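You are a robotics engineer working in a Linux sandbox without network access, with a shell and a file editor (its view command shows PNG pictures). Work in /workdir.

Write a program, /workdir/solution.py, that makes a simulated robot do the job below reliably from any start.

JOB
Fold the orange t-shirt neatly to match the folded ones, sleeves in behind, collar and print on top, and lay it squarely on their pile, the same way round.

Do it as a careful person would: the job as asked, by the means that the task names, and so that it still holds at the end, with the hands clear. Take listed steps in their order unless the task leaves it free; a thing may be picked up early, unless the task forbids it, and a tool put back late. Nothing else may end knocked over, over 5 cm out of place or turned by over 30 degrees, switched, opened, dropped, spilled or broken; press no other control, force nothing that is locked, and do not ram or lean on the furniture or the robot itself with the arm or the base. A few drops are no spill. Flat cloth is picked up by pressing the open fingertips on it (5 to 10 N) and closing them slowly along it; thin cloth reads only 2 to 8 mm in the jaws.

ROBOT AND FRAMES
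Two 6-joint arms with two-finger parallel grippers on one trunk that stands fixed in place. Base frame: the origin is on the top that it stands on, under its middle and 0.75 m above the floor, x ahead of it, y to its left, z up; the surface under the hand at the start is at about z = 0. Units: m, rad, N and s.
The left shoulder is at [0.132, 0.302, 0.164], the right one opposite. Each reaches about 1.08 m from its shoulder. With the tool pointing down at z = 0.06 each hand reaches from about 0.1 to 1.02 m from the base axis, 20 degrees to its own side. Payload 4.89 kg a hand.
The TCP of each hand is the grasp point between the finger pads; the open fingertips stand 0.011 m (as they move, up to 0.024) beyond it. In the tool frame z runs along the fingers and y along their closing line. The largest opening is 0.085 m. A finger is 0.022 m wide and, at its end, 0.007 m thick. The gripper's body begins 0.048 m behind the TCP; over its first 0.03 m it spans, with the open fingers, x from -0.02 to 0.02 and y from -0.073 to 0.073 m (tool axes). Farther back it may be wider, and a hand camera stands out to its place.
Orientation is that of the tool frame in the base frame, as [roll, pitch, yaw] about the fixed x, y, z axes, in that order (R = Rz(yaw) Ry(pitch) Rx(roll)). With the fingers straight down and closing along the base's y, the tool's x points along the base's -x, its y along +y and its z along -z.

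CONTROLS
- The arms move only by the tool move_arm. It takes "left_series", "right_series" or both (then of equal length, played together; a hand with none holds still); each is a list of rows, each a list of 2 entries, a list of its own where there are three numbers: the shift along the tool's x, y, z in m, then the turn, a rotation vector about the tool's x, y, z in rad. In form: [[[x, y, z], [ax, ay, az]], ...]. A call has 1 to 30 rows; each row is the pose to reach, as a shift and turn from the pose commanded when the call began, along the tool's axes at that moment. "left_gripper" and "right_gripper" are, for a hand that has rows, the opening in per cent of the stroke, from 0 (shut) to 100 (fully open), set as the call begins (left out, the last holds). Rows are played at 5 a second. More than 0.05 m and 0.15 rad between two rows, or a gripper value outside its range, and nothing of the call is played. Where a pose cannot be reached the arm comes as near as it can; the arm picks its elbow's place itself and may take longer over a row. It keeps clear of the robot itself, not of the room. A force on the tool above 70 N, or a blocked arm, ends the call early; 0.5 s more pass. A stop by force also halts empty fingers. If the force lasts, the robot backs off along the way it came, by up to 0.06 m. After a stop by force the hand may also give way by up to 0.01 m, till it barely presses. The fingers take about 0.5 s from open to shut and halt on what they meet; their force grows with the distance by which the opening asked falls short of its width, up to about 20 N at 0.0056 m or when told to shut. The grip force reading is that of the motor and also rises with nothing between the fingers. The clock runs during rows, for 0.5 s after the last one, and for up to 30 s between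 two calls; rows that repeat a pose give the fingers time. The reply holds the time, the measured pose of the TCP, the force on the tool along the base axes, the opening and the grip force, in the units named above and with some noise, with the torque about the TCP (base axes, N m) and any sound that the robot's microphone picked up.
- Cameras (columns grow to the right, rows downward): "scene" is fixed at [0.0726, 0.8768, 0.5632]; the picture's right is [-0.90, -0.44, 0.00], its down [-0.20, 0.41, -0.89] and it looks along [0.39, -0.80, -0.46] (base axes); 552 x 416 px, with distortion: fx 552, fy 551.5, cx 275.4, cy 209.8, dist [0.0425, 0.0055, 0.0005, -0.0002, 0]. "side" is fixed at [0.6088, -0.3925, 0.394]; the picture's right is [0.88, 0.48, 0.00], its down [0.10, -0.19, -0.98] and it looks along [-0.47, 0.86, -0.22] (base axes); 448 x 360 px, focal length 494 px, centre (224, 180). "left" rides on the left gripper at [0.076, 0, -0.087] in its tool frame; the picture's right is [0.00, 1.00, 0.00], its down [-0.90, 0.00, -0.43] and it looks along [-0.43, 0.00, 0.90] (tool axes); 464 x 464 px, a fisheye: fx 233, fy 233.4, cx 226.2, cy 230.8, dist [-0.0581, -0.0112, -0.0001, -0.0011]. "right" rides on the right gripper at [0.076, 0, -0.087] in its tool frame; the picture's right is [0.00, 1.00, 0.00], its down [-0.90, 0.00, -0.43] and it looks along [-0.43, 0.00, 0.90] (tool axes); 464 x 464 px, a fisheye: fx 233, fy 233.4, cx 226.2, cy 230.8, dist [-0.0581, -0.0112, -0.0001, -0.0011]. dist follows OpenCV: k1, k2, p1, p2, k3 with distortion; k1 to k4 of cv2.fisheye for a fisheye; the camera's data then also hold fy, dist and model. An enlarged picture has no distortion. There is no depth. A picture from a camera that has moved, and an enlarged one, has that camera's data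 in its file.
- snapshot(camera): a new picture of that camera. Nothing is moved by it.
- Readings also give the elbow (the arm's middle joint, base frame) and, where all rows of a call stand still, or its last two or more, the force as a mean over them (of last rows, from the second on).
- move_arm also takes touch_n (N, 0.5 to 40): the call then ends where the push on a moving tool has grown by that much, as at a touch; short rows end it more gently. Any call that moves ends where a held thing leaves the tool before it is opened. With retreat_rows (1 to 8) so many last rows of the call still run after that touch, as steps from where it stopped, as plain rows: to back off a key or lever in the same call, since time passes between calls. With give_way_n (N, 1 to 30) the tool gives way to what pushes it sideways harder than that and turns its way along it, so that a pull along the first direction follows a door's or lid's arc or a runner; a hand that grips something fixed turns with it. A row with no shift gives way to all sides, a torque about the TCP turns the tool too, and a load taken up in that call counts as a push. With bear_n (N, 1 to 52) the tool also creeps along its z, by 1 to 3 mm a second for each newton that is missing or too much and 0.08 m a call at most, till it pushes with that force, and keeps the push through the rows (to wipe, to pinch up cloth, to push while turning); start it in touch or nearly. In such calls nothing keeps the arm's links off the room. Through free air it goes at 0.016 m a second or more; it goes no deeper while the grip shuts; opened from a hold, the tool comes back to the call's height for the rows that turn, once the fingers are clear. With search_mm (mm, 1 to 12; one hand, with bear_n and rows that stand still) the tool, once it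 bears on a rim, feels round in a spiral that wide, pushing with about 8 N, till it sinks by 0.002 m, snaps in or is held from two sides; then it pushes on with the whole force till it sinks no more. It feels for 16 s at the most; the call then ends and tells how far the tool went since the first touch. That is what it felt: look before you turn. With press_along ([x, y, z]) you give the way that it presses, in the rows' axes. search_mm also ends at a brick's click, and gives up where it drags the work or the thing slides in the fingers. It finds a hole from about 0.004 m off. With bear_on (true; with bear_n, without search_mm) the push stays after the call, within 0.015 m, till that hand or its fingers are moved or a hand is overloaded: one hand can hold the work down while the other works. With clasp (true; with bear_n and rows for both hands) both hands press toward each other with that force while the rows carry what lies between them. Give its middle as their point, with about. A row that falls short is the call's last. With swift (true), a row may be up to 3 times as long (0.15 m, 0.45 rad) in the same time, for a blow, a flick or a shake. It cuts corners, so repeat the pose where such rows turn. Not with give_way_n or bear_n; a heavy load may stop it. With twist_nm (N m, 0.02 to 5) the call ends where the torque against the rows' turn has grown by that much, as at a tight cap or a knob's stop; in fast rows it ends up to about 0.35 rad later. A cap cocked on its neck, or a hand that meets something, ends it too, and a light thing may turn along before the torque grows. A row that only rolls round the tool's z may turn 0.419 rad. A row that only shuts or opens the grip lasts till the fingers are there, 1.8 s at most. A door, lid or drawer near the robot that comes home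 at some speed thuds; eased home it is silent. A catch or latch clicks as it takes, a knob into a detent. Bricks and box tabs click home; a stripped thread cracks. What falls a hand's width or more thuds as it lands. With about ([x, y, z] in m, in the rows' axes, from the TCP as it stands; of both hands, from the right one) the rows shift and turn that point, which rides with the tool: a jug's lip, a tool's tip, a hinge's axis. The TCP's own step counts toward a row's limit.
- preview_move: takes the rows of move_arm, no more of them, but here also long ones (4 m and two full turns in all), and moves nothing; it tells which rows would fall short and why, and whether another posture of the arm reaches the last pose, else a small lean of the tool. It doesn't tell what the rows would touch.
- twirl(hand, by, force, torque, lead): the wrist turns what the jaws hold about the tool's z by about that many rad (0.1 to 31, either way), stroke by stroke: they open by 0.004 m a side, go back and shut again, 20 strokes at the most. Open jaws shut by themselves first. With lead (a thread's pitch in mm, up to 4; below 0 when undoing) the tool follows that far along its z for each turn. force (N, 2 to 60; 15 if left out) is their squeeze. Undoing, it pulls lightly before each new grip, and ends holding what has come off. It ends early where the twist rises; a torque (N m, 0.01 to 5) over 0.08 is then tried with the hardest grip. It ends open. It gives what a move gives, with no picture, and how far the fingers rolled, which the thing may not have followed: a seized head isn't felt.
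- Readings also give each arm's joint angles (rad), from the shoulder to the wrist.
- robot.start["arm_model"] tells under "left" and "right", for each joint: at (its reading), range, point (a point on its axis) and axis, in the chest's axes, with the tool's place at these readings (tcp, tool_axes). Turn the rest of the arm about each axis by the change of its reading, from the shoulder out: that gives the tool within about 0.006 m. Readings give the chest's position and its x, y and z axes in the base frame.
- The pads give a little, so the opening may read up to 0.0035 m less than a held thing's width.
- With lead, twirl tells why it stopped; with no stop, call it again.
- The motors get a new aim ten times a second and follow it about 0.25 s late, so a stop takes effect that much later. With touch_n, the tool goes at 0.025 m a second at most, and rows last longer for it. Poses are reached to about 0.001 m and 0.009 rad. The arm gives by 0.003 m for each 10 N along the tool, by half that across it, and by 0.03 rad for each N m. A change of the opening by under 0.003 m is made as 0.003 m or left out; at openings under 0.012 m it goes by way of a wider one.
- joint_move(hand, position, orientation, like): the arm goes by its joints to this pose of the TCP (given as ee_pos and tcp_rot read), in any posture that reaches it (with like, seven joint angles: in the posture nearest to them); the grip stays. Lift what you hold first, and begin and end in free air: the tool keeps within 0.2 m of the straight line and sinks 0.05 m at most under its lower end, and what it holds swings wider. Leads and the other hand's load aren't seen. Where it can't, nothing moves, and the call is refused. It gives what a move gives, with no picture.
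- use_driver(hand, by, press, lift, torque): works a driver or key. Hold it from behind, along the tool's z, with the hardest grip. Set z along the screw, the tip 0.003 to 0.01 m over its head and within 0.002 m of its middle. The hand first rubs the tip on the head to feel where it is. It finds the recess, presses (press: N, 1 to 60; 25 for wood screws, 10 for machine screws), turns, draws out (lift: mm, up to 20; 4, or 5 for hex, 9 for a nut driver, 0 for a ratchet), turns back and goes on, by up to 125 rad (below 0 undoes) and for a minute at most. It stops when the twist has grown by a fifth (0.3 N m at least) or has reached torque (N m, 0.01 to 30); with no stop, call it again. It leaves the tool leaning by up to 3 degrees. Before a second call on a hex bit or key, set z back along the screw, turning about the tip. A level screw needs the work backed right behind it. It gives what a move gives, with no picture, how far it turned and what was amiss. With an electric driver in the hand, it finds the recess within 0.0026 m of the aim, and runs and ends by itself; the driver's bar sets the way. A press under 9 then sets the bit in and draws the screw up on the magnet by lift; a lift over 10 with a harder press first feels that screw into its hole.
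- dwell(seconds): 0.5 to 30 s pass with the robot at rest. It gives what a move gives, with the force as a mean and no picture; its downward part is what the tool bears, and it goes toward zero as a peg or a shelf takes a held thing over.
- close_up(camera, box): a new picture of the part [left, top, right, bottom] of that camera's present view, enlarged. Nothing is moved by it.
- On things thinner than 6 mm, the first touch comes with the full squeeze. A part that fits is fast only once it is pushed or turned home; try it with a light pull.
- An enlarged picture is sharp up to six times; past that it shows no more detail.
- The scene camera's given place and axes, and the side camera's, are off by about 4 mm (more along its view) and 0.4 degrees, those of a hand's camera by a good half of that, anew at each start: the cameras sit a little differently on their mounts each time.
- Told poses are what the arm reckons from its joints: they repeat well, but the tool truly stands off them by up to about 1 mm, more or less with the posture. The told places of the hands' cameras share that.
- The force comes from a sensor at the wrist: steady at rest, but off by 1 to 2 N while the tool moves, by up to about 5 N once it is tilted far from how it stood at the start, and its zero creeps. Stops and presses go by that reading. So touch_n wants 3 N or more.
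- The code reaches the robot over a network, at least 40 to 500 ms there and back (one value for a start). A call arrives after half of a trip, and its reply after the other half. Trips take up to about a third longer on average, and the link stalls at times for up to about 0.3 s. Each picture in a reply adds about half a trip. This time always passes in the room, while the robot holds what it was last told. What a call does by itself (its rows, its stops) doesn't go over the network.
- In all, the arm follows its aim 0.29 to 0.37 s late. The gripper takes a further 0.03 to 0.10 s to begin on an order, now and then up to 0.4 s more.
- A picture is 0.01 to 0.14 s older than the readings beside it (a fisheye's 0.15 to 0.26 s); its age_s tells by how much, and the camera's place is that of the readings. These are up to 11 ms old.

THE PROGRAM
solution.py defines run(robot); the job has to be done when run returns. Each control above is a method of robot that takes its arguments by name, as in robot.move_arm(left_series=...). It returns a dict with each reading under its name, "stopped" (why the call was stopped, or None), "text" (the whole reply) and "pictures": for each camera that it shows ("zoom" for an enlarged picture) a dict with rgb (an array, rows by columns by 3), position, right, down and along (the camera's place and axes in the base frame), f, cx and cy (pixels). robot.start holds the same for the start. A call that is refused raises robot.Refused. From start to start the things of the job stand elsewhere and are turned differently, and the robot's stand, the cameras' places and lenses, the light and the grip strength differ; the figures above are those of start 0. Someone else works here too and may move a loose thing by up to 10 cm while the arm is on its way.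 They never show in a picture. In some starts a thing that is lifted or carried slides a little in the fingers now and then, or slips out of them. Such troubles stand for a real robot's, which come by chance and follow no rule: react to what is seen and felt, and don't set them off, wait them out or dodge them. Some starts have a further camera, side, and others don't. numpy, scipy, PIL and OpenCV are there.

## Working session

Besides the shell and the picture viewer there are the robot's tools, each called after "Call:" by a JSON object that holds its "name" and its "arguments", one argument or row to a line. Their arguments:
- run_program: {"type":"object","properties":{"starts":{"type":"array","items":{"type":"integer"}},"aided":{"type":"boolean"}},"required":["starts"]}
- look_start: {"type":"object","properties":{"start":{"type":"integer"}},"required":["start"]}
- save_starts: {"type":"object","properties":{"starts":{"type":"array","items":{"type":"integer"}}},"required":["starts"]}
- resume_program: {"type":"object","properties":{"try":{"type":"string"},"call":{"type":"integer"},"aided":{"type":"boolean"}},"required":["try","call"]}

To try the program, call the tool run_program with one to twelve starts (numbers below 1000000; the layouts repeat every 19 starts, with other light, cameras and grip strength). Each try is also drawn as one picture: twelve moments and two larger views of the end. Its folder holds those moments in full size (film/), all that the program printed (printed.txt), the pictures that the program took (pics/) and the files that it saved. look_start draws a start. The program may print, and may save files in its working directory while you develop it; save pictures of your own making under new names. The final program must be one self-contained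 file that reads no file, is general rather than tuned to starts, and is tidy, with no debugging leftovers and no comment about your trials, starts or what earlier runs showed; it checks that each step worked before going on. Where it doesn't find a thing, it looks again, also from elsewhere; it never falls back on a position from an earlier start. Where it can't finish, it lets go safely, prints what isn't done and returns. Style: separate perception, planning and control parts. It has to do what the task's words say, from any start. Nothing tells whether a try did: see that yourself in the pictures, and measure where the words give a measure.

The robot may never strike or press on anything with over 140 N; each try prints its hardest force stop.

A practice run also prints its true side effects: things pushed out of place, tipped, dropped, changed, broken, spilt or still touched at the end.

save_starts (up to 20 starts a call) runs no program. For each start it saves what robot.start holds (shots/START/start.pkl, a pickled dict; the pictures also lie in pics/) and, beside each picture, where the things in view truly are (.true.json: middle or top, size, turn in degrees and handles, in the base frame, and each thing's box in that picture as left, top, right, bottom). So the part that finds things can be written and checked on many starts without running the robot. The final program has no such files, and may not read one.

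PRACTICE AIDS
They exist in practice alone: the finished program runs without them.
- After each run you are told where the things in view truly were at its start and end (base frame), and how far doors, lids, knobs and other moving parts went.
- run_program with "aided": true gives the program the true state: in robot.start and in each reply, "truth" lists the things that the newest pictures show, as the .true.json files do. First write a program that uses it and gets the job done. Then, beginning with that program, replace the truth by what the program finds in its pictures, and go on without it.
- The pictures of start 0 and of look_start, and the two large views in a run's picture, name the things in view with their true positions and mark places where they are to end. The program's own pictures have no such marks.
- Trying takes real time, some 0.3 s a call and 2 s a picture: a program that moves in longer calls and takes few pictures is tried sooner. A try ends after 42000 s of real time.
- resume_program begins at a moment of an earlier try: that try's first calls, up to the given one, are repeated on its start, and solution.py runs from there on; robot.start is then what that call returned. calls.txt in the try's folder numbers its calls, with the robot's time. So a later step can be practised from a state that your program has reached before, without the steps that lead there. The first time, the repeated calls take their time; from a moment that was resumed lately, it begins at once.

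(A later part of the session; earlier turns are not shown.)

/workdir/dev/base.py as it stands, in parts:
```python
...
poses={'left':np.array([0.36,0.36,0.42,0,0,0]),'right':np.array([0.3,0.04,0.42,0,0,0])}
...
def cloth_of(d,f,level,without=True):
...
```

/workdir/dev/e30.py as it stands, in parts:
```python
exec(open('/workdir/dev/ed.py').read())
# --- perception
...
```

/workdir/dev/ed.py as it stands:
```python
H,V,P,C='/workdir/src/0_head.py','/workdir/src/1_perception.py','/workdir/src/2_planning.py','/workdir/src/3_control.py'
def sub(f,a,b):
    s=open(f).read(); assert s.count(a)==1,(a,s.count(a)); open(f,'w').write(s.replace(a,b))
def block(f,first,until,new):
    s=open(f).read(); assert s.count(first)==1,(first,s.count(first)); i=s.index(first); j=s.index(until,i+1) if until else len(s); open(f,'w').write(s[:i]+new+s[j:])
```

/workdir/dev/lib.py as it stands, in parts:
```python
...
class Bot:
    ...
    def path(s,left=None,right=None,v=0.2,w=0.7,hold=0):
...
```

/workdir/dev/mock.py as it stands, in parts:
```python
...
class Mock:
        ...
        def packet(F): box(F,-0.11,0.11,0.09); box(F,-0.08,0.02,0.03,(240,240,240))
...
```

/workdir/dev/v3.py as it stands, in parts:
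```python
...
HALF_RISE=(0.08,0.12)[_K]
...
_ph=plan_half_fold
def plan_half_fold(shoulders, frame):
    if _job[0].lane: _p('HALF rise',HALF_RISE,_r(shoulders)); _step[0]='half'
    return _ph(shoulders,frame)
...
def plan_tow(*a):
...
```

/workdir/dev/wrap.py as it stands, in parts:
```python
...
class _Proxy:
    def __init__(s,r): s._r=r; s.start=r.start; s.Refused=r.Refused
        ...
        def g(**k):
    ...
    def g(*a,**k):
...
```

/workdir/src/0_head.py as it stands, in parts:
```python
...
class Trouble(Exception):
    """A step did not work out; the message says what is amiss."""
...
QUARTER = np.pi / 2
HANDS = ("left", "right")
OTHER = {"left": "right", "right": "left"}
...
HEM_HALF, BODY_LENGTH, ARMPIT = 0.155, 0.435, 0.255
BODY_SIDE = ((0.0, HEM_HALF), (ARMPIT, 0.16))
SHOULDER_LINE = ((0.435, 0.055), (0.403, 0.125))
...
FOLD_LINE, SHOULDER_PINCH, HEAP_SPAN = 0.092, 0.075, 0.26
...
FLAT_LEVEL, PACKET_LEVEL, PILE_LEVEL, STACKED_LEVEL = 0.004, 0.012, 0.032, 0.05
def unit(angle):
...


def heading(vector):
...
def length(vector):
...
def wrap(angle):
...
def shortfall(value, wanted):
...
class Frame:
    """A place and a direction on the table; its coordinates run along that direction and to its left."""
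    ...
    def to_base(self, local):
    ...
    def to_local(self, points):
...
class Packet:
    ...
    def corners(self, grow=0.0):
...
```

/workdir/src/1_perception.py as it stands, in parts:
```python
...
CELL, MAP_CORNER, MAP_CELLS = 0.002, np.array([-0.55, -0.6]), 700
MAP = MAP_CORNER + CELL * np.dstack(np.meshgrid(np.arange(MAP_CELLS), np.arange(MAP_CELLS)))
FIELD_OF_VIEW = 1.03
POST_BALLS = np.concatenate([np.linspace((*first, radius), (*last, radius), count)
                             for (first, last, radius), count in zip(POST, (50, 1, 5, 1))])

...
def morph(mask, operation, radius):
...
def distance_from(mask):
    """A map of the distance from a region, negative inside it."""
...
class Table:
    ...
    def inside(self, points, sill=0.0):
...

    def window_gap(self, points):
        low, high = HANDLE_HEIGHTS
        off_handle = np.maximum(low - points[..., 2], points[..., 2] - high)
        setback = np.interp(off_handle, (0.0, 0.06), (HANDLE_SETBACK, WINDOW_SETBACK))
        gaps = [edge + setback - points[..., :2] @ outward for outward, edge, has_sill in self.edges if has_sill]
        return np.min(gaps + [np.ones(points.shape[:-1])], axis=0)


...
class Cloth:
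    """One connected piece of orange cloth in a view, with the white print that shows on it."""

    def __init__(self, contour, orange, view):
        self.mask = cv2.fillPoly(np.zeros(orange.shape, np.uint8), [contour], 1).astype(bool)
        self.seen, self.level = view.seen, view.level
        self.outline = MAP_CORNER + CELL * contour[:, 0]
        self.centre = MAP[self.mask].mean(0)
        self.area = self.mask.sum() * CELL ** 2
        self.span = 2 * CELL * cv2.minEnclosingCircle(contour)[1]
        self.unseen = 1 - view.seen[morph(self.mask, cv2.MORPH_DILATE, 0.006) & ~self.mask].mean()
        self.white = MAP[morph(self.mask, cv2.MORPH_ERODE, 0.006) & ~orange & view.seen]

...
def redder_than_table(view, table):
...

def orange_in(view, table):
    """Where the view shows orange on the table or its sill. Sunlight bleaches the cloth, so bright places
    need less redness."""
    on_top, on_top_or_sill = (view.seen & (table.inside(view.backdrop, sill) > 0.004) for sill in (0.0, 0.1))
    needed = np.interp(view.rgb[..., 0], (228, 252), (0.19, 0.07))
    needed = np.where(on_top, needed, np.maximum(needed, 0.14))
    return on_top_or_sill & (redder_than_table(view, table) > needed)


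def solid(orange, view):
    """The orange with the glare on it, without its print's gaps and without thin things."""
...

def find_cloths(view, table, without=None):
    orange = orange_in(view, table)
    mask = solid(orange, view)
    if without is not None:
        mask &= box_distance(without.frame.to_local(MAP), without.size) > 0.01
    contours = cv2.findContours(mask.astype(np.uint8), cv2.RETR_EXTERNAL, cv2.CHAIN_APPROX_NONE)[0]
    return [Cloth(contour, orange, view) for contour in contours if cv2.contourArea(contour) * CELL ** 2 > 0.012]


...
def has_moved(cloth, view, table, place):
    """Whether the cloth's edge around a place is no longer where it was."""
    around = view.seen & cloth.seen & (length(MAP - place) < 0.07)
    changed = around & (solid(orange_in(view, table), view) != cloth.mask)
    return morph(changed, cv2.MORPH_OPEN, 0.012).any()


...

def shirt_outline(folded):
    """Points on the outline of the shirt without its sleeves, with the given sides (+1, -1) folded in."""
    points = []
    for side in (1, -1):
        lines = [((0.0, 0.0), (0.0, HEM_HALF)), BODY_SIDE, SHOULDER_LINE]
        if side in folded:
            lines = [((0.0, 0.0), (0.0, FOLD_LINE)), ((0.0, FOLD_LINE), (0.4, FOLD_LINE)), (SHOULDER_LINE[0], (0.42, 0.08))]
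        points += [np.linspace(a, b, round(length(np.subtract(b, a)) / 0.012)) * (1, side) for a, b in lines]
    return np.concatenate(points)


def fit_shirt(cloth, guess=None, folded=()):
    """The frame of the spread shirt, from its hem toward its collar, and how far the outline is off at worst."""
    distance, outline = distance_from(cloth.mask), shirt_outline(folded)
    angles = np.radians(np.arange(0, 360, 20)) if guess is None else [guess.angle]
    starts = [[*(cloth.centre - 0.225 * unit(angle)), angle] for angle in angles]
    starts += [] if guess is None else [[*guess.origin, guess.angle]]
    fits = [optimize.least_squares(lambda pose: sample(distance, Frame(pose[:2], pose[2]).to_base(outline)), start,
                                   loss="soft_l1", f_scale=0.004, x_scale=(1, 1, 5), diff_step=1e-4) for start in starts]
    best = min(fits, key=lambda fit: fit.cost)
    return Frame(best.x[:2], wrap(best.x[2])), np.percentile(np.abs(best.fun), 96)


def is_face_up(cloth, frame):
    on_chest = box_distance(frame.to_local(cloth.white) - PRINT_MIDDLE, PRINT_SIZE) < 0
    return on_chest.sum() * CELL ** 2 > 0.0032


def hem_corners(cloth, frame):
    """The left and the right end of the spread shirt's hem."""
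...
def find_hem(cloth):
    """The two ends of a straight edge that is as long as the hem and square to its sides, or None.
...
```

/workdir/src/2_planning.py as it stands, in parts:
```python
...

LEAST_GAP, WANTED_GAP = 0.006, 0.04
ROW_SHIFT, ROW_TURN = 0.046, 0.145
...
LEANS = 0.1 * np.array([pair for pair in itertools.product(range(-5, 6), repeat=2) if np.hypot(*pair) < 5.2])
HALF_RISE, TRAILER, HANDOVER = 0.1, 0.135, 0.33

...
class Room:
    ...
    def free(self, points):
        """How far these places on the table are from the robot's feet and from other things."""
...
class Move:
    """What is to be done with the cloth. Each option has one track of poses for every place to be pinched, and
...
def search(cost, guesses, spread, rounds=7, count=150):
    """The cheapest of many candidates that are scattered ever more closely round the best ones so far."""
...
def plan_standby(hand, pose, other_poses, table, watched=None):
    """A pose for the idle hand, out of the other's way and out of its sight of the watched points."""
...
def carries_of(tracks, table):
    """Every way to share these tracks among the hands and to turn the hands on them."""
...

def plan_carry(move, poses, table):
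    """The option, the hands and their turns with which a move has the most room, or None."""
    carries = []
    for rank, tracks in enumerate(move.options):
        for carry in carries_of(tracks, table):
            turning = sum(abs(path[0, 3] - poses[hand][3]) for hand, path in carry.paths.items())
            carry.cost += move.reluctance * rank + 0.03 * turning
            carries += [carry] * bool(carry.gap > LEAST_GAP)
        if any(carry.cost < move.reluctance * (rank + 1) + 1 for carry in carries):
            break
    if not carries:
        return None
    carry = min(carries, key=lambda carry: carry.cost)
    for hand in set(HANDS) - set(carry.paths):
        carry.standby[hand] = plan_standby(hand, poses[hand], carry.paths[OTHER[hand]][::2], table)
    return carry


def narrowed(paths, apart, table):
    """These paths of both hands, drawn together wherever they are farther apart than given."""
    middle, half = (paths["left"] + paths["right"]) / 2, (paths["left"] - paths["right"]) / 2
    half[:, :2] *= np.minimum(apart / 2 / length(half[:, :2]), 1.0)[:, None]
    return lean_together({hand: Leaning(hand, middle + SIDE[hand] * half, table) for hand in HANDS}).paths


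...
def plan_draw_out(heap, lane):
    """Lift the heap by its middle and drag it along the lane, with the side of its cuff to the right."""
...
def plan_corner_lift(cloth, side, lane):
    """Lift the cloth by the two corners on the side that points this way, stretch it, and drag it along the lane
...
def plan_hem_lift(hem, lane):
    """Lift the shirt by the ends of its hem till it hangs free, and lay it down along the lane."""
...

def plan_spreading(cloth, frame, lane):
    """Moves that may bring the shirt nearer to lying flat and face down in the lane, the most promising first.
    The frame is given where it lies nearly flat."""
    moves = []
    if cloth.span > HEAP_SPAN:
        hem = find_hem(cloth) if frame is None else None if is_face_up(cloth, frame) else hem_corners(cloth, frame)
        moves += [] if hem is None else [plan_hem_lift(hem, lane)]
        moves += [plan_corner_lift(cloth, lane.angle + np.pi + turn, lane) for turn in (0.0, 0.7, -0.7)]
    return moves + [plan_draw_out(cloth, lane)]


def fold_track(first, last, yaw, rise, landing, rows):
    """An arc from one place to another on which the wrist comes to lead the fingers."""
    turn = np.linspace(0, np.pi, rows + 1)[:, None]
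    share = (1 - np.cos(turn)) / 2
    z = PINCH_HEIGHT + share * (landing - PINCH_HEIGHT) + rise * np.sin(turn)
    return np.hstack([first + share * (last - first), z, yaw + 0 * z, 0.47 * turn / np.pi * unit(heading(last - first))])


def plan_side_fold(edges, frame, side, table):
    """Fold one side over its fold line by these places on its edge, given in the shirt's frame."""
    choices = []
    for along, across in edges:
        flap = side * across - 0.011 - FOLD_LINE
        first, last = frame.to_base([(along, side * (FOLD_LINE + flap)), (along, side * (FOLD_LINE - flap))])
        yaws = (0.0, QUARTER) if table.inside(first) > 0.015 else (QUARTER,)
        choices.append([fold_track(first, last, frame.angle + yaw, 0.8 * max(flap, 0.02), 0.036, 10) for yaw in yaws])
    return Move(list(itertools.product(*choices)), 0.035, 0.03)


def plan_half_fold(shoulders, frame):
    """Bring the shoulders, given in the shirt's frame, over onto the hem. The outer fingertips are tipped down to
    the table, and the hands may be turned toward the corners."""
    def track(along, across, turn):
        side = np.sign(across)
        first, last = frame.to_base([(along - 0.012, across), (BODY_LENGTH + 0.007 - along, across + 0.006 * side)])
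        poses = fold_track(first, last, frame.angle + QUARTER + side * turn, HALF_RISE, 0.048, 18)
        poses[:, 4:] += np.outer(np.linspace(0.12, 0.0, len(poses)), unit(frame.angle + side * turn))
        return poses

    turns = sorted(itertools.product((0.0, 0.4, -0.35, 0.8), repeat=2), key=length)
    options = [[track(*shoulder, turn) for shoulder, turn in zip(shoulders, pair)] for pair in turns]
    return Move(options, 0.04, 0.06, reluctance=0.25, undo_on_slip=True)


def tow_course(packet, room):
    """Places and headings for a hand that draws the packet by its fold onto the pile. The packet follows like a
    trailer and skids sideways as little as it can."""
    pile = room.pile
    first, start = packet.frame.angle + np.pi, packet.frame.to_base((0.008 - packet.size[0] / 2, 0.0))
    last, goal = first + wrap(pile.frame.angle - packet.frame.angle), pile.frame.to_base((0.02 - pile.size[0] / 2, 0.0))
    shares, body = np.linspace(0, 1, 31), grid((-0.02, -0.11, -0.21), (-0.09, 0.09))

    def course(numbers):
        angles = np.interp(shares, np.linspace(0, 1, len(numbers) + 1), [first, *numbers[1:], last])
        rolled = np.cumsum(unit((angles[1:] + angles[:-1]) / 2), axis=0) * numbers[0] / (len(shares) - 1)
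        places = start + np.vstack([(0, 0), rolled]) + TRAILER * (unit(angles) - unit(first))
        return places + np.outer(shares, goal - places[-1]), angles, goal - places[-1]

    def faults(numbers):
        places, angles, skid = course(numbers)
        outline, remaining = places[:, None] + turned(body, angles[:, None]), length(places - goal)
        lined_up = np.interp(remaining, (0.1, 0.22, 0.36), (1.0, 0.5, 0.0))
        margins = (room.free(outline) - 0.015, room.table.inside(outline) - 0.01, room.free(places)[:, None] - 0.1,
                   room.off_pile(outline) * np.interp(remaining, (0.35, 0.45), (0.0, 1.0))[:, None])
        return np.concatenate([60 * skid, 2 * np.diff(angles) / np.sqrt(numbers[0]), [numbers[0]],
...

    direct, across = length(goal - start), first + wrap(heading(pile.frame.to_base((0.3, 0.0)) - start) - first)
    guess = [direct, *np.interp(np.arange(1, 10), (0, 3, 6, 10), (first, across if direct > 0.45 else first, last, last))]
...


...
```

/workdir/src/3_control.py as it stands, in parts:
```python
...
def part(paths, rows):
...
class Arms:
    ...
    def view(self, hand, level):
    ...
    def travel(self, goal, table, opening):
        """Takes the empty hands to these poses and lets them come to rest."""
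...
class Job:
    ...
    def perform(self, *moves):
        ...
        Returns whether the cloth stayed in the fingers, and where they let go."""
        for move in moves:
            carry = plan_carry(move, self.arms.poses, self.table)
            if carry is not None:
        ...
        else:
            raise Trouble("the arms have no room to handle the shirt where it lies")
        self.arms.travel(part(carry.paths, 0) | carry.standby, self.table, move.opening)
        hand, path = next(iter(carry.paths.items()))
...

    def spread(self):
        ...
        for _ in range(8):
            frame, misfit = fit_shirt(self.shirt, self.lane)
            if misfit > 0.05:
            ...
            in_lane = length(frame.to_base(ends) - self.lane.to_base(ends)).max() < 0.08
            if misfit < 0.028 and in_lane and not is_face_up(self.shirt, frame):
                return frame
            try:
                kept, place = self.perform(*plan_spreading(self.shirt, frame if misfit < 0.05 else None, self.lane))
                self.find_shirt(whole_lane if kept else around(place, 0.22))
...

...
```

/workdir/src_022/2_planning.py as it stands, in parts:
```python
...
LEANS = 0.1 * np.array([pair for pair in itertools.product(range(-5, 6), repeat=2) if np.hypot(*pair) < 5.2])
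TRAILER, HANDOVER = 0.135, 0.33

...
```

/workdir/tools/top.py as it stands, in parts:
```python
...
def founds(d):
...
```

```bash
cd /workdir; export OMP_NUM_THREADS=1 OPENBLAS_NUM_THREADS=1; cat > dev/t30.py <<'E'
src=open('/workdir/tools/score.py').read().split("if __name__")[0]; exec(src)
def trail(places,a0,L=TRAILER):
    A=[a0]
    for p,q in zip(places,places[1:]): A.append(A[-1]+((q-p)@unit(A[-1]+QUARTER))/L)
    return np.array(A)
ims=[]
for d in sys.argv[1:]:
    r=score(d); room=r['room']; room.pile=r['pile']; S=stages(d); first=[s for s in S if s[0]=='plan_half_fold' and s[2]][-2][2]
    im=np.full((700,700,3),255,np.uint8); im[room.free(MAP)<0]=0; im[room.table.inside(MAP)<0]=(200,200,200); px=lambda P:np.round((P-MAP_CORNER)/CELL).astype(np.int32)
    cv2.polylines(im,[px(room.pile.corners())],True,(0,0,255))
    for pk,col in ((first,(0,160,0)),(r['src'],(255,0,0))):
        P,A=tow_course(pk,room); T=trail(P,A[0]); cv2.polylines(im,[px(P)],False,col); cv2.polylines(im,[px(pk.corners())],True,col)
        m=plan_tow(pk,room); cs=[min(carries_of(o,room.table),key=lambda c:c.cost) for o in m.options]
        print(d[9:],'trailer error %+.0f'%np.degrees(T[-1]-A[-1]),'measured %+.0f'%r['angle'],['%s %.1f/%.3f lean %.1f'%(list(c.paths)[0],c.cost,c.gap,length(list(c.paths.values())[0][:,4:]).max()) for c in cs],why(cs[0],room.table))
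    ims.append(im[50:450,50:600].transpose(1,0,2)[::-1,::-1])
cv2.imwrite('/workdir/viz/a.png',np.hstack(ims))
E
python dev/t30.py 022_start156 022_start179 023_start250 023_start270 023_start274
```

```text
156 trailer error -1 measured +5 ['left 5.8/0.020 lean 0.5', 'left 0.4/0.022 lean 0.1'] []
156 trailer error +0 measured +5 ['right 2.1/0.022 lean 0.4'] []
179 trailer error -1 measured +4 ['right 5.4/0.018 lean 0.5', 'left 0.0/0.039 lean 0.0'] []
179 trailer error +2 measured +4 ['right 2.1/0.021 lean 0.4'] []
250 trailer error -1 measured +13 ['left 5.2/0.018 lean 0.4', 'left 0.1/0.029 lean 0.1'] []
250 trailer error +2 measured +13 ['right 1.9/0.024 lean 0.4'] []
270 trailer error -1 measured +3 ['right 5.6/0.021 lean 0.5', 'left 0.4/0.022 lean 0.1'] []
270 trailer error +1 measured +3 ['right 1.9/0.021 lean 0.3'] []
274 trailer error -1 measured +10 ['right 5.5/0.018 lean 0.5', 'left 0.0/0.040 lean 0.0'] []
274 trailer error +2 measured +10 ['right 2.2/0.018 lean 0.4'] ['r own 0.018 k1/15 b7']
```

View /workdir/viz/a.png

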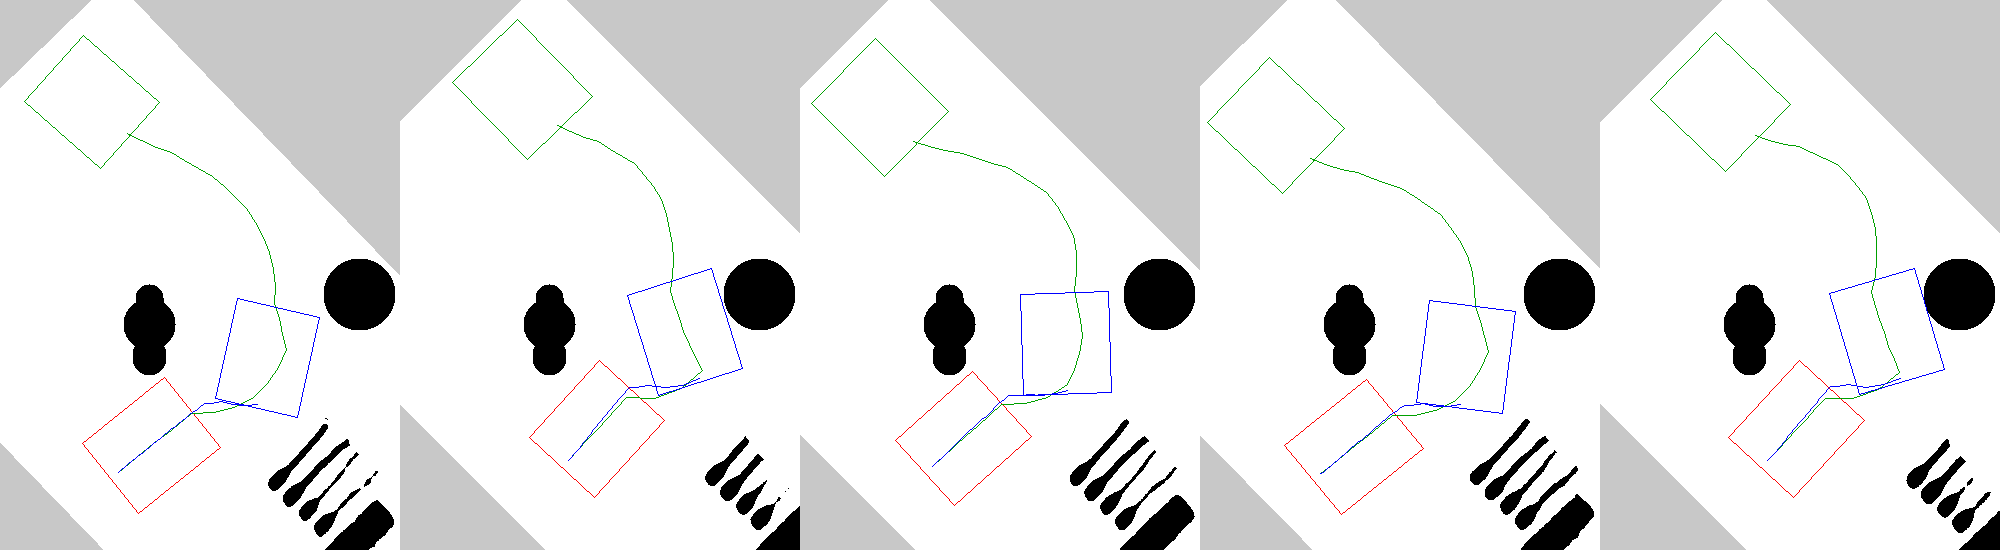

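```bash
cd /workdir; export OMP_NUM_THREADS=1 OPENBLAS_NUM_THREADS=1; cat > dev/t31.py <<'E'
src=open('/workdir/tools/score.py').read().split("if __name__")[0]; exec(src)
def trail(places,a0,L,dead=0.0):
    A=[a0]; P=np.concatenate([np.linspace(p,q,5,endpoint=False) for p,q in zip(places,places[1:])]+[places[-1:]])
    for p,q in zip(P,P[1:]):
        s=wrap(heading(q-p)-A[-1]); s=np.sign(s)*max(abs(s)-dead,0); A.append(A[-1]+length(q-p)*np.sin(s)/L)
    return np.array(A)
rows=[]; M=[(0.135,0),(0.16,0),(0.19,0),(0.135,0.08),(0.11,0.15)]
for p in sorted(glob.glob('/workdir/runs/02[23]_start*')):
    d=p.split('/')[-1]; r=score(d)
    if not r: continue
    room=r['room']; room.pile=r['pile']; P,A=tow_course(r['src'],room); way=np.concatenate([[0],np.cumsum(length(np.diff(P,axis=0)))])
    late=np.degrees(A[-1]-np.interp(way[-1]-0.35,way,A)); e=[np.degrees(trail(P,A[0],*m)[-1]-A[-1]) for m in M]
    rows.append([r['angle'],late,*e]); print(d[9:],r['legs'],np.round(rows[-1]),'front',r['shift'][1]-0.1*np.radians(r['angle']))
R=np.array(rows); print('rms',np.sqrt(((R[:,2:]-R[:,:1])**2).mean(0)),'mean',(R[:,:1]-R[:,2:]).mean(0),np.polyfit(R[:,1],R[:,0],1))
E
python dev/t31.py
```

```text
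152 1 [  1. -65.   0.   4.   9.   4.   1.] front -0.0017104244391197626
153 1 [ -2. -23.  -0.   1.   3.   4.   5.] front -0.0042950711319491
156 2 [  5. -39.   0.   1.   3.   3.  -1.] front 0.012841014127056122
174 2 [  8. -49.   1.   3.   5.   4.   2.] front 0.004729342551196244
179 2 [  4. -60.   3.   5.   8.   5.  -2.] front 0.016541681355793713
181 1 [  4. -37.  -0.   2.   4.   4.   5.] front -0.003409599649402774
197 1 [  5. -17.  -1.  -0.   0.  -0.  -1.] front -0.008303060233246003
226 1 [  4. -25.  -0.   1.   3.   4.   4.] front -0.0035491125968910246
247 1 [ -1. -69.   1.   5.  10.   4.   2.] front 0.005814529658369029
250 2 [ 13. -50.   2.   4.   6.   5.   1.] front -0.009498001477620723
254 1 [  3. -18.  -1.  -0.   1.  -0.  -0.] front -0.0033434005989597297
259 1 [  4. -48.  -0.   2.   7.   1.  -3.] front -0.011250599103993116
261 1 [  1. -31.  -0.   1.   4.   4.   5.] front -0.0057796248454944615
268 1 [  3. -22.  -0.   0.   2.  -0.  -1.] front -0.001764829179394133
270 2 [  3. -44.   1.   3.   5.   4.   0.] front -0.01133243687699632
274 2 [ 10. -59.   2.   5.   8.   4.  -3.] front -0.00888023778517791
283 1 [ -2. -28.  -0.   1.   3.   4.   3.] front -0.006154254799177288
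284 1 [  3. -30.  -0.   1.   4.   2.   3.] front -0.00943984971997306
rms [4.63  3.972 4.528 4.08  5.884] mean [ 3.223  1.526 -1.05   0.575  2.506] [-0.05  1.69]
```

```bash
cd /workdir; export OMP_NUM_THREADS=1 OPENBLAS_NUM_THREADS=1; cp -r src src_023; cat > dev/e31.py <<'E'
exec(open('/workdir/dev/ed.py').read())
# --- perception
sub(V,'''    def window_gap(self, points):''','''    def drawn_in(self, place, margin):
        for outward, edge, _ in self.edges:
            place = place - outward * shortfall(edge - place @ outward, margin)
        return place

    def window_gap(self, points):''')
sub(V,'def __init__(self, contour, orange, view):','def __init__(self, contour, pale, view):')
sub(V,'np.zeros(orange.shape, np.uint8), [contour]','np.zeros(pale.shape, np.uint8), [contour]')
sub(V,'0.006) & ~orange & view.seen]','0.006) & pale & view.seen]')
block(V,'def orange_in(view, table):','def find_cloths','''def cloth_colours(view, table):
    """Where the view shows orange cloth on the table or its sill, with its sheen and glare, and where the view is
    pale. Light bleaches the cloth, so bright places need less redness."""
    on_top, on_top_or_sill = (view.seen & (table.inside(view.backdrop, sill) > 0.004) for sill in (0.0, 0.1))
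    red, redness = view.rgb[..., 0], redder_than_table(view, table)
    pale = redness < np.interp(red, (228, 252), (0.19, 0.07))
    bright = np.percentile(np.append(red[on_top & (redness > 0.19)], 255), 80)
    sheen = redness > np.interp(red / bright, (0.85, 1.0), (0.19, 0.09))
    orange = (sheen | ~pale) & (on_top | (on_top_or_sill & (redness > 0.14)))
    glare = ndimage.label((red > max(235, 0.96 * red.max())) & ~orange)[0]
    orange |= (glare > 0) & ~np.isin(glare, glare[distance_from(orange) > 0.06])
    return morph(morph(orange, cv2.MORPH_CLOSE, 0.008), cv2.MORPH_OPEN, 0.004), pale


''')
sub(V,'''    orange = orange_in(view, table)
    mask = solid(orange, view)
''','''    mask, pale = cloth_colours(view, table)
''')
sub(V,'Cloth(contour, orange, view) for','Cloth(contour, pale, view) for')
sub(V,'(solid(orange_in(view, table), view) != cloth.mask)','(cloth_colours(view, table)[0] != cloth.mask)')
block(V,'def shirt_outline(folded):','def fit_shirt','''def shirt_outline(folded):
    """Points on the outline of the shirt without its sleeves, with the given sides (+1, -1) folded in. While one
    side lies open, that one tells where the middle is, and the fold is left out."""
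    points = []
    for side in (1, -1):
        lines = [((0.0, 0.0), (0.0, HEM_HALF)), BODY_SIDE, SHOULDER_LINE]
        if side in folded:
            lines = [((0.0, 0.0), (0.0, FOLD_LINE - 0.015)), (SHOULDER_LINE[0], (0.425, 0.07))]
            lines += [((0.0, FOLD_LINE), (0.4, FOLD_LINE))] * (-side in folded)
        points += [np.linspace(a, b, round(length(np.subtract(b, a)) / 0.012)) * (1, side) for a, b in lines]
    return np.concatenate(points)


''')
sub(V,'''def is_face_up(cloth, frame):''','''def find_lie(cloth, expected):
    """The frame of a shirt that may lie any way round, and its misfit. A rumpled shirt looks much the same from
    both ends, so the expected frame stands unless another fits well."""
    near, anywhere = fit_shirt(cloth, expected), fit_shirt(cloth)
    return anywhere if near[1] > NEARLY_FLAT or anywhere[1] < min(FLAT, near[1] - 0.002) else near


def is_face_up(cloth, frame):''')
sub(V,'FIELD_OF_VIEW = 1.03\n','FIELD_OF_VIEW = 1.03\nFLAT, NEARLY_FLAT = 0.028, 0.05\n')
# --- planning
block(P,'def plan_carry(move, poses, table):','def narrowed','''def best_carry(move, poses, table):
    """The option, the hands and their turns with which a move has the most room."""
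    carries = []
    for rank, tracks in enumerate(move.options):
        for carry in carries_of(tracks, table):
            turning = sum(abs(path[0, 3] - poses[hand][3]) for hand, path in carry.paths.items())
            carry.cost += move.reluctance * rank + 0.03 * turning + (np.inf if carry.gap < LEAST_GAP else 0.0)
            carries.append(carry)
        if min(carry.cost for carry in carries) < move.reluctance * (rank + 1) + 1:
            break
    return min(carries, key=lambda carry: carry.cost)


def plan_carry(moves, poses, table):
    """The first of these moves that has ample room, or else the least cramped one, and its carry."""
    choices = []
    for move in moves:
        choices.append((move, best_carry(move, poses, table)))
        if choices[-1][1].cost < CRAMPED:
            break
    move, carry = min(choices, key=lambda choice: choice[1].cost)
    if carry.cost == np.inf:
        raise Trouble("the arms have no room to handle the shirt where it lies")
    for hand in set(HANDS) - set(carry.paths):
        carry.standby[hand] = plan_standby(hand, poses[hand], carry.paths[OTHER[hand]][::2], table)
    return move, carry


''')
sub(P,'LEAST_GAP, WANTED_GAP = 0.006, 0.04','LEAST_GAP, WANTED_GAP, CRAMPED = 0.006, 0.04, 8.0')
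block(P,'def plan_spreading(','def fold_track','''def plan_spreading(cloth, frame, lane):
    """Moves that may bring the shirt nearer to lying flat and face down in the lane, the most promising first.
    The frame is given where it lies nearly flat."""
    if cloth.span < HEAP_SPAN:
        return [plan_draw_out(cloth, lane)]
    hem, moves = find_hem(cloth) if frame is None else hem_corners(cloth, frame), []
    if hem is not None and np.cos(heading(hem[1] - hem[0]) + QUARTER - lane.angle) > -0.35:
        moves = [plan_hem_lift(hem, lane)]
        if frame is not None and is_face_up(cloth, frame):
            crosswise = {side: Frame(lane.to_base((0.21, 0.19 * side)), lane.angle - side * QUARTER) for side in (1, -1)}
            moves = [plan_corner_lift(cloth, frame.angle + side * QUARTER, way) for side, way in crosswise.items()]
    moves += [plan_corner_lift(cloth, lane.angle + np.pi + turn, lane) for turn in (0.0, 0.7, -0.7)]
    return moves + [plan_draw_out(cloth, lane)]


def turn_choices(turns, count):
    """The ways to turn so many hands by these angles, the slightest first."""
    return sorted(itertools.product(turns, repeat=count), key=length)


''')
block(P,'def plan_side_fold(','def plan_half_fold','''def plan_side_fold(edges, frame, side, table):
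    """Fold one side over its fold line by these places on its edge, given in the shirt's frame. Fingers that are
    turned to close across the flap gather it up, so they take it less far."""
    def track(edge, turn):
        first = table.drawn_in(frame.to_base(np.subtract(edge, (0.0, 0.011 * side))), 0.016)
        along, across = frame.to_local(first)
        flap = max(side * across - FOLD_LINE, 0.01)
        last = frame.to_base((along, side * (FOLD_LINE - flap + min(0.05 * np.sin(turn) ** 2, flap))))
        return fold_track(first, last, frame.angle + turn, 0.8 * max(flap, 0.02), 0.036, 10)

    choices = turn_choices((0.0, -0.4, 0.4, QUARTER), len(edges))
    return Move([[track(edge, turn) for edge, turn in zip(edges, turns)] for turns in choices], 0.035, 0.03)


''')
sub(P,'''    turns = sorted(itertools.product((0.0, 0.4, -0.35, 0.8), repeat=2), key=length)
    options = [[track(*shoulder, turn) for shoulder, turn in zip(shoulders, pair)] for pair in turns]
''','''    choices = turn_choices((0.0, 0.4, -0.35, 0.8), 2)
    options = [[track(*shoulder, turn) for shoulder, turn in zip(shoulders, turns)] for turns in choices]
''')
sub(P,'HALF_RISE, TRAILER, HANDOVER = 0.1, 0.135, 0.33','TRAILER, HANDOVER = 0.135, 0.33')
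sub(P,'side * turn, HALF_RISE, 0.048','side * turn, 0.09, 0.048')
sub(P,'''    last, goal = first + wrap(pile.frame.angle - packet.frame.angle), pile.frame.to_base((0.02 - pile.size[0] / 2, 0.0))
''','''    turn, goal = wrap(pile.frame.angle - packet.frame.angle), pile.frame.to_base((0.02 - pile.size[0] / 2, 0.0))
    direct = length(goal - start)
    last = first + turn * np.interp(direct, (0.3, 0.45), (1.14, 1.02))
''')
sub(P,'''    direct, across = length(goal - start), first + wrap(''','''    across = first + wrap(''')
sub(P,'''    trailer and skids sideways as little as it can."""''','''    trailer and skids sideways as little as it can. On a short way it lags, so it is steered further round."""''')
# --- control
block(C,'''        for move in moves:
            carry = plan_carry''','        self.arms.travel(part(carry.paths, 0)','''        move, carry = plan_carry(moves, self.arms.poses, self.table)
''')
block(C,'''            frame, misfit = fit_shirt(self.shirt, self.lane)''','            in_lane','''            frame, misfit = find_lie(self.shirt, self.lane)
''')
sub(C,'if misfit < 0.028 and in_lane','if misfit < FLAT and in_lane')
sub(C,'frame if misfit < 0.05 else None','frame if misfit < NEARLY_FLAT else None')
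E
python dev/e31.py; cat > dev/t32.py <<'E'
exec(open('/workdir/dev/base.py').read())
N=[]
for p in sorted(glob.glob('/workdir/runs/02[023]_start*')):
    d=p.split('/')[-1]; L=[l for l in open(p+'/log.txt').read().split('\n') if not l.startswith(('  ','PILE'))]
    F={f['v']:f for f in _top.founds(p)}
    steps=[i for i,l in enumerate(L) if l.startswith('STEP plan_side_fold')][:2]
    if len(steps)<2: continue
    fr=[]
    for i in steps:
        fit=[re.match(r'FIT .*?(\[.*?\]) (\S+)',l) for l in L[:i] if l.startswith('FIT')][-1]; fr.append(Frame(np.array(eval(fit[1])),np.radians(float(fit[2]))))
    v=int(re.match(r'FOUND v(\d+)',[l for l in L[:steps[1]] if l.startswith('FOUND')][-1])[1]); nk=np.array(eval(re.search(r'neck (\[.*?\])',[l for l in L[:steps[1]] if l.startswith('TRUTH')][-1])[1]))[:2]
    c=cloth_of(d,F[v],FLAT_LEVEL)[0]; f,m=fit_shirt(c,fr[0],{1})
    N.append([g.to_local(nk)[1] for g in (*fr,f)]+[fr[0].to_local(f.origin)[1],np.degrees(wrap(f.angle-fr[0].angle)),m]); print(d[9:],np.array(N[-1]))
N=np.array(N); print(N.mean(0),N.std(0))
E
python dev/t32.py
```

```text
105 [-0.004  0.008 -0.008  0.008 -0.611  0.006]
112 [-0.005  0.006  0.001  0.016 -2.921  0.006]
118 [ 0.     0.015  0.014  0.007 -2.74   0.008]
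120 [ 0.01   0.021  0.006  0.011 -0.964  0.008]
121 [-0.003 -0.002 -0.014  0.009  0.305  0.013]
127 [-0.004 -0.001 -0.004  0.011 -1.522  0.005]
84 [ 0.003  0.009  0.004  0.011 -1.589  0.012]
85 [ 0.005  0.01   0.002  0.011 -1.12   0.011]
88 [-0.008 -0.    -0.004  0.015 -2.592  0.006]
91 [-0.011  0.025 -0.003  0.011 -2.559  0.007]
95 [-0.009 -0.005 -0.01   0.011 -1.237  0.009]
98 [ 0.002  0.029 -0.     0.014 -1.53   0.003]
152 [ 0.003  0.008  0.004  0.006 -1.003  0.008]
153 [-0.009  0.028  0.003  0.013 -3.499  0.007]
156 [0.017 0.015 0.009 0.007 0.097 0.013]
174 [ 0.005  0.051  0.005  0.018 -2.473  0.009]
179 [-0.012 -0.014 -0.01   0.011 -1.772  0.008]
181 [-0.003  0.003 -0.005  0.008 -0.887  0.009]
197 [-0.018 -0.021 -0.027  0.006  0.382  0.013]
203 [-0.     0.01   0.003  0.014 -2.263  0.006]
206 [ 0.009  0.015  0.004  0.011 -0.71   0.008]
226 [-0.009 -0.001 -0.007  0.011 -1.839  0.01 ]
247 [-0.008 -0.004 -0.012  0.014 -1.312  0.017]
250 [ 0.001  0.034  0.009  0.014 -3.005  0.009]
254 [-0.006 -0.002 -0.007  0.013 -1.711  0.008]
259 [-0.008  0.041  0.01   0.    -2.397  0.008]
261 [-0.002  0.007 -0.003  0.012 -1.572  0.01 ]
268 [-0.003  0.036  0.007  0.005 -2.141  0.007]
270 [-0.004  0.036  0.003  0.011 -2.516  0.005]
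274 [-0.003  0.036  0.009  0.006 -2.48   0.006]
281 [ 0.009  0.037  0.016  0.009 -2.119  0.007]
283 [ 0.004  0.014 -0.003  0.009 -0.208  0.009]
284 [-0.002  0.028  0.001  0.014 -2.152  0.005]
[-0.002  0.014 -0.     0.011 -1.656  0.008] [0.007 0.017 0.009 0.004 0.965 0.003]
```

```bash
cd /workdir; ls; wc -l src/*; cat build.sh; cat src/0_head.py
```

```text
build.sh
dev
pics
runs
shots
solution.py
src
src_022
src_023
start0
tools
viz
  195 src/0_head.py
  326 src/1_perception.py
  478 src/2_planning.py
  362 src/3_control.py
 1361 total
#!/bin/bash
# usage: build.sh [dev [extra file]]
cd /workdir; cat src/[0-9]_*.py > solution.py
[ "$1" = dev ] && cat dev/wrap.py $2 >> solution.py
python -c "import ast;ast.parse(open('solution.py').read())"; wc -l solution.py
"""Fold the orange t-shirt like the folded ones and lay it on their pile.

The shirt is drawn out of its heap, spread face down in a free lane of the table, folded in from both sides
and then in half, and drawn by its fold onto the pile. Every step starts from a new picture.

A hand's pose is (x, y, z, yaw, lean x, lean y). At yaw 0 the fingers close along y and the camera rides on
the -x side. The lean is how far the wrist is tipped away from above the fingertips, in rad.
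"""

import contextlib
import itertools
from dataclasses import dataclass

import cv2
import numpy as np
from scipy import ndimage, optimize
from scipy.spatial.transform import Rotation


class Trouble(Exception):
    """A step did not work out; the message says what is amiss."""


class Missed(Trouble):
    """The cloth was not there to be taken where it had been seen, and nothing was done with it."""


# ======================================================================================================
# Geometry of the robot and the shirt
# ======================================================================================================

UP = np.array([0.0, 0.0, 1.0])
FINGERS_DOWN = np.diag([-1.0, 1.0, -1.0])
QUARTER = np.pi / 2

HANDS = ("left", "right")
OTHER = {"left": "right", "right": "left"}
SIDE = {"left": 1.0, "right": -1.0}
SHOULDER = {hand: np.array([0.06, 0.42 * SIDE[hand], 0.164]) for hand in HANDS}
UPPER_ARM, FOREARM, WRIST_OFFSET, WRIST_LINK, TOOL_LENGTH = 0.425, 0.392, 0.134, 0.1, 0.242
STROKE, CLOSED_TIPS = 0.085, 0.024
CAMERA_PLACE = np.array([0.076, 0.0, -0.087])
CAMERA_AXIS = np.array([-0.43, 0.0, 0.903])

# The balls that stand for each link, from the arm's foot to its wrist: their number and their radius, and
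# the berth that the robot keeps between them and its other parts.
LINK_BALLS = (3, 4, 9, 4, 9, 4, 3, 4)
LINK_RADII = np.repeat((0.072, 0.06, 0.052, 0.06, 0.042, 0.042, 0.042, 0.042), LINK_BALLS)
LINK_BERTHS = np.repeat((0.02, 0.024, 0.02, 0.008, 0.02, 0.03, 0.006, 0.003), (3, 4, 13, 6, 1, 2, 4, 7))
# Balls for the gripper and its camera: x, y, z in the tool frame, how y follows the opening, and radius.
GRIPPER = np.array(
    [[0.0, side * y, z, side * follow, radius] for side in (-1, 1) for y, z, follow, radius in
     ((0.004, 0.006, 0.5, 0.014), (0.006, -0.014, 0.5, 0.016), (0.016, -0.04, 0.43, 0.019),
      (0.036, -0.066, 0.17, 0.022), (0.015, -0.08, 0.0, 0.03))]
    + [[0.04, 0.0, -0.11, 0.0, 0.022], [0.078, 0.0, -0.097, 0.0, 0.026]])
BALL_RADII = np.append(LINK_RADII, GRIPPER[:, 4])
BERTH_RADII = np.append(LINK_RADII + LINK_BERTHS, GRIPPER[:, 4])
NEAR_BALLS, ARM_BALLS, WRIST_BALLS = slice(0, 16), slice(7, None), slice(29, None)

# The post between the arms, its foot and its bracket, as capsules: two ends and a radius.
POST = (((-0.007, 0.0, 0.1), (-0.217, 0.0, 1.0), 0.018),
        ((0.0, 0.0, 0.0), (0.0, 0.0, 0.025), 0.052),
        ((0.052, 0.0, 0.095), (-0.03, 0.0, 0.095), 0.028),
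        ((-0.06, 0.0, 0.1), (-0.068, 0.0, 0.1), 0.034))

# The window stands this far beyond the table's edge, and its handle within these heights.
WINDOW_SETBACK, HANDLE_SETBACK, HANDLE_HEIGHTS = 0.125, 0.072, (0.29, 0.46)

# Half of the flat shirt's outline without the sleeves: along from the hem, and across from the middle.
HEM_HALF, BODY_LENGTH, ARMPIT = 0.155, 0.435, 0.255
BODY_SIDE = ((0.0, HEM_HALF), (ARMPIT, 0.16))
SHOULDER_LINE = ((0.435, 0.055), (0.403, 0.125))
SLEEVE_MIDDLE, SLEEVE_END = 0.315, 0.215
FOLD_LINE, SHOULDER_PINCH, HEAP_SPAN = 0.092, 0.075, 0.26
PRINT_MIDDLE, PRINT_SIZE, PACKET_SIZE = (0.285, 0.0), np.array([0.14, 0.09]), (0.215, 0.18)
# Heights at which the outlines show.
FLAT_LEVEL, PACKET_LEVEL, PILE_LEVEL, STACKED_LEVEL = 0.004, 0.012, 0.032, 0.05


def unit(angle):
    return np.stack([np.cos(angle), np.sin(angle)], axis=-1)


def heading(vector):
    return np.arctan2(vector[..., 1], vector[..., 0])


def length(vector):
    return np.linalg.norm(vector, axis=-1)


def wrap(angle):
    return (angle + np.pi) % (2 * np.pi) - np.pi


def turned(points, angle):
    points = np.asarray(points, float)
    return points[..., :1] * unit(angle) + points[..., 1:] * unit(angle + QUARTER)


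def shortfall(value, wanted):
    return np.maximum(wanted - value, 0.0)


@dataclass
class Frame:
    """A place and a direction on the table; its coordinates run along that direction and to its left."""

    origin: np.ndarray
    angle: float

    def to_base(self, local):
        return self.origin + turned(local, self.angle)

    def to_local(self, points):
        return turned(points - self.origin, -self.angle)

    def pose(self, along, across, z, yaw=0.0, lean=(0.0, 0.0)):
        return np.array([*self.to_base((along, across)), z, self.angle + yaw, *turned(lean, self.angle)])


@dataclass
class Packet:
    """A folded shirt: its frame lies in its middle and points to its collar."""

    frame: Frame
    size: np.ndarray

    def corners(self, grow=0.0):
        return self.frame.to_base(np.array([(1, 1), (-1, 1), (-1, -1), (1, -1)]) * (self.size / 2 + grow))


def tool_axes(poses):
    """Rotation matrices of the tool for poses of any leading shape."""
    flat = poses.reshape(-1, 6)
    zero = np.zeros(len(flat))
    lean = Rotation.from_rotvec(np.stack([-flat[:, 5], flat[:, 4], zero], axis=-1))
    yaw = Rotation.from_rotvec(np.stack([zero, zero, flat[:, 3]], axis=-1))
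    return ((lean * yaw).as_matrix() @ FINGERS_DOWN).reshape(poses.shape[:-1] + (3, 3))


def fingertip_reach(opening, lean):
    """How far the lowest edge of the fingertips lies under the TCP."""
    beyond = np.sqrt(0.057 ** 2 - (opening / 2 - 0.005) ** 2) - 0.033
    return beyond * np.cos(lean) + 0.011 * np.sin(lean)


def arm_balls(hand, poses, opening=0.045):
    """Centres of the balls that stand for an arm at these poses, and how far it is from its joints' limits."""
    side, shoulder = SIDE[hand], SHOULDER[hand]
    tcp, axes = poses[..., :3], tool_axes(poses)
    fingers = axes[..., 2]
    wrist = tcp - TOOL_LENGTH * fingers
    span = length((wrist - shoulder)[..., :2])
    swing = heading(wrist - shoulder) + side * np.arcsin(WRIST_OFFSET / np.maximum(span, WRIST_OFFSET))
    out = np.stack([np.cos(swing), np.sin(swing), 0 * swing], axis=-1)
    inward = side * np.cross(out, UP)

    def raised(angle):
        return np.cos(angle)[..., None] * out + np.sin(angle)[..., None] * UP

    knuckle = wrist - WRIST_LINK * raised(np.arctan2((fingers * out).sum(-1), -fingers[..., 2]))
    ahead, above = ((knuckle - shoulder) * out).sum(-1), knuckle[..., 2] - shoulder[2]
    reach = np.hypot(ahead, above)
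    bend = np.clip((UPPER_ARM ** 2 + reach ** 2 - FOREARM ** 2) / (2 * UPPER_ARM * reach), -1, 1)
    elbow = shoulder + UPPER_ARM * raised(np.arctan2(above, ahead) + np.arccos(bend))
    forearm_end, shoulder = knuckle - WRIST_OFFSET * inward, shoulder + 0 * out
    ends = ((shoulder - 0.13 * UP, shoulder + 0.01 * UP), (shoulder, shoulder + 0.15 * inward),
            (shoulder + 0.138 * inward, elbow + 0.138 * inward), (elbow + 0.15 * inward, elbow),
            (elbow + 0.007 * inward, forearm_end + 0.007 * inward), (forearm_end - 0.01 * inward, knuckle),
            (1.15 * knuckle - 0.15 * wrist, wrist), (wrist - 0.015 * fingers, tcp - 0.11 * fingers))
    links = [np.linspace(first, last, count, axis=-2) for (first, last), count in zip(ends, LINK_BALLS)]
    gripper = GRIPPER[:, :3] + opening * np.outer(GRIPPER[:, 3], (0, 1, 0))
    gripper = tcp[..., None, :] + gripper @ np.swapaxes(axes, -1, -2)
    roll = np.abs(swing - poses[..., 3])
    slack = np.min([0.83 - reach, reach - 0.11, span - 0.13, 0.15 * (3.05 - roll)], axis=0)
    return np.concatenate(links + [gripper], axis=-2), slack


def post_gap(points):
    gaps = []
    for first, last, radius in POST:
        axis, offset = np.subtract(last, first), points - first
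        along = np.clip(offset @ axis / (axis @ axis), 0, 1)
        gaps.append(length(offset - along[..., None] * axis) - radius)
    return np.min(gaps, axis=0)


def ball_gap(centres, radii, other_centres, other_radii):
    """The least gap between two sets of balls."""
    a, b = centres.astype(np.float32), other_centres.astype(np.float32)
    squares = (a * a).sum(-1)[..., None] + (b * b).sum(-1)[..., None, :] - 2 * a @ np.swapaxes(b, -1, -2)
    return (np.sqrt(np.maximum(squares, 0)) - (radii[:, None] + other_radii).astype(np.float32)).min(axis=(-1, -2))
```

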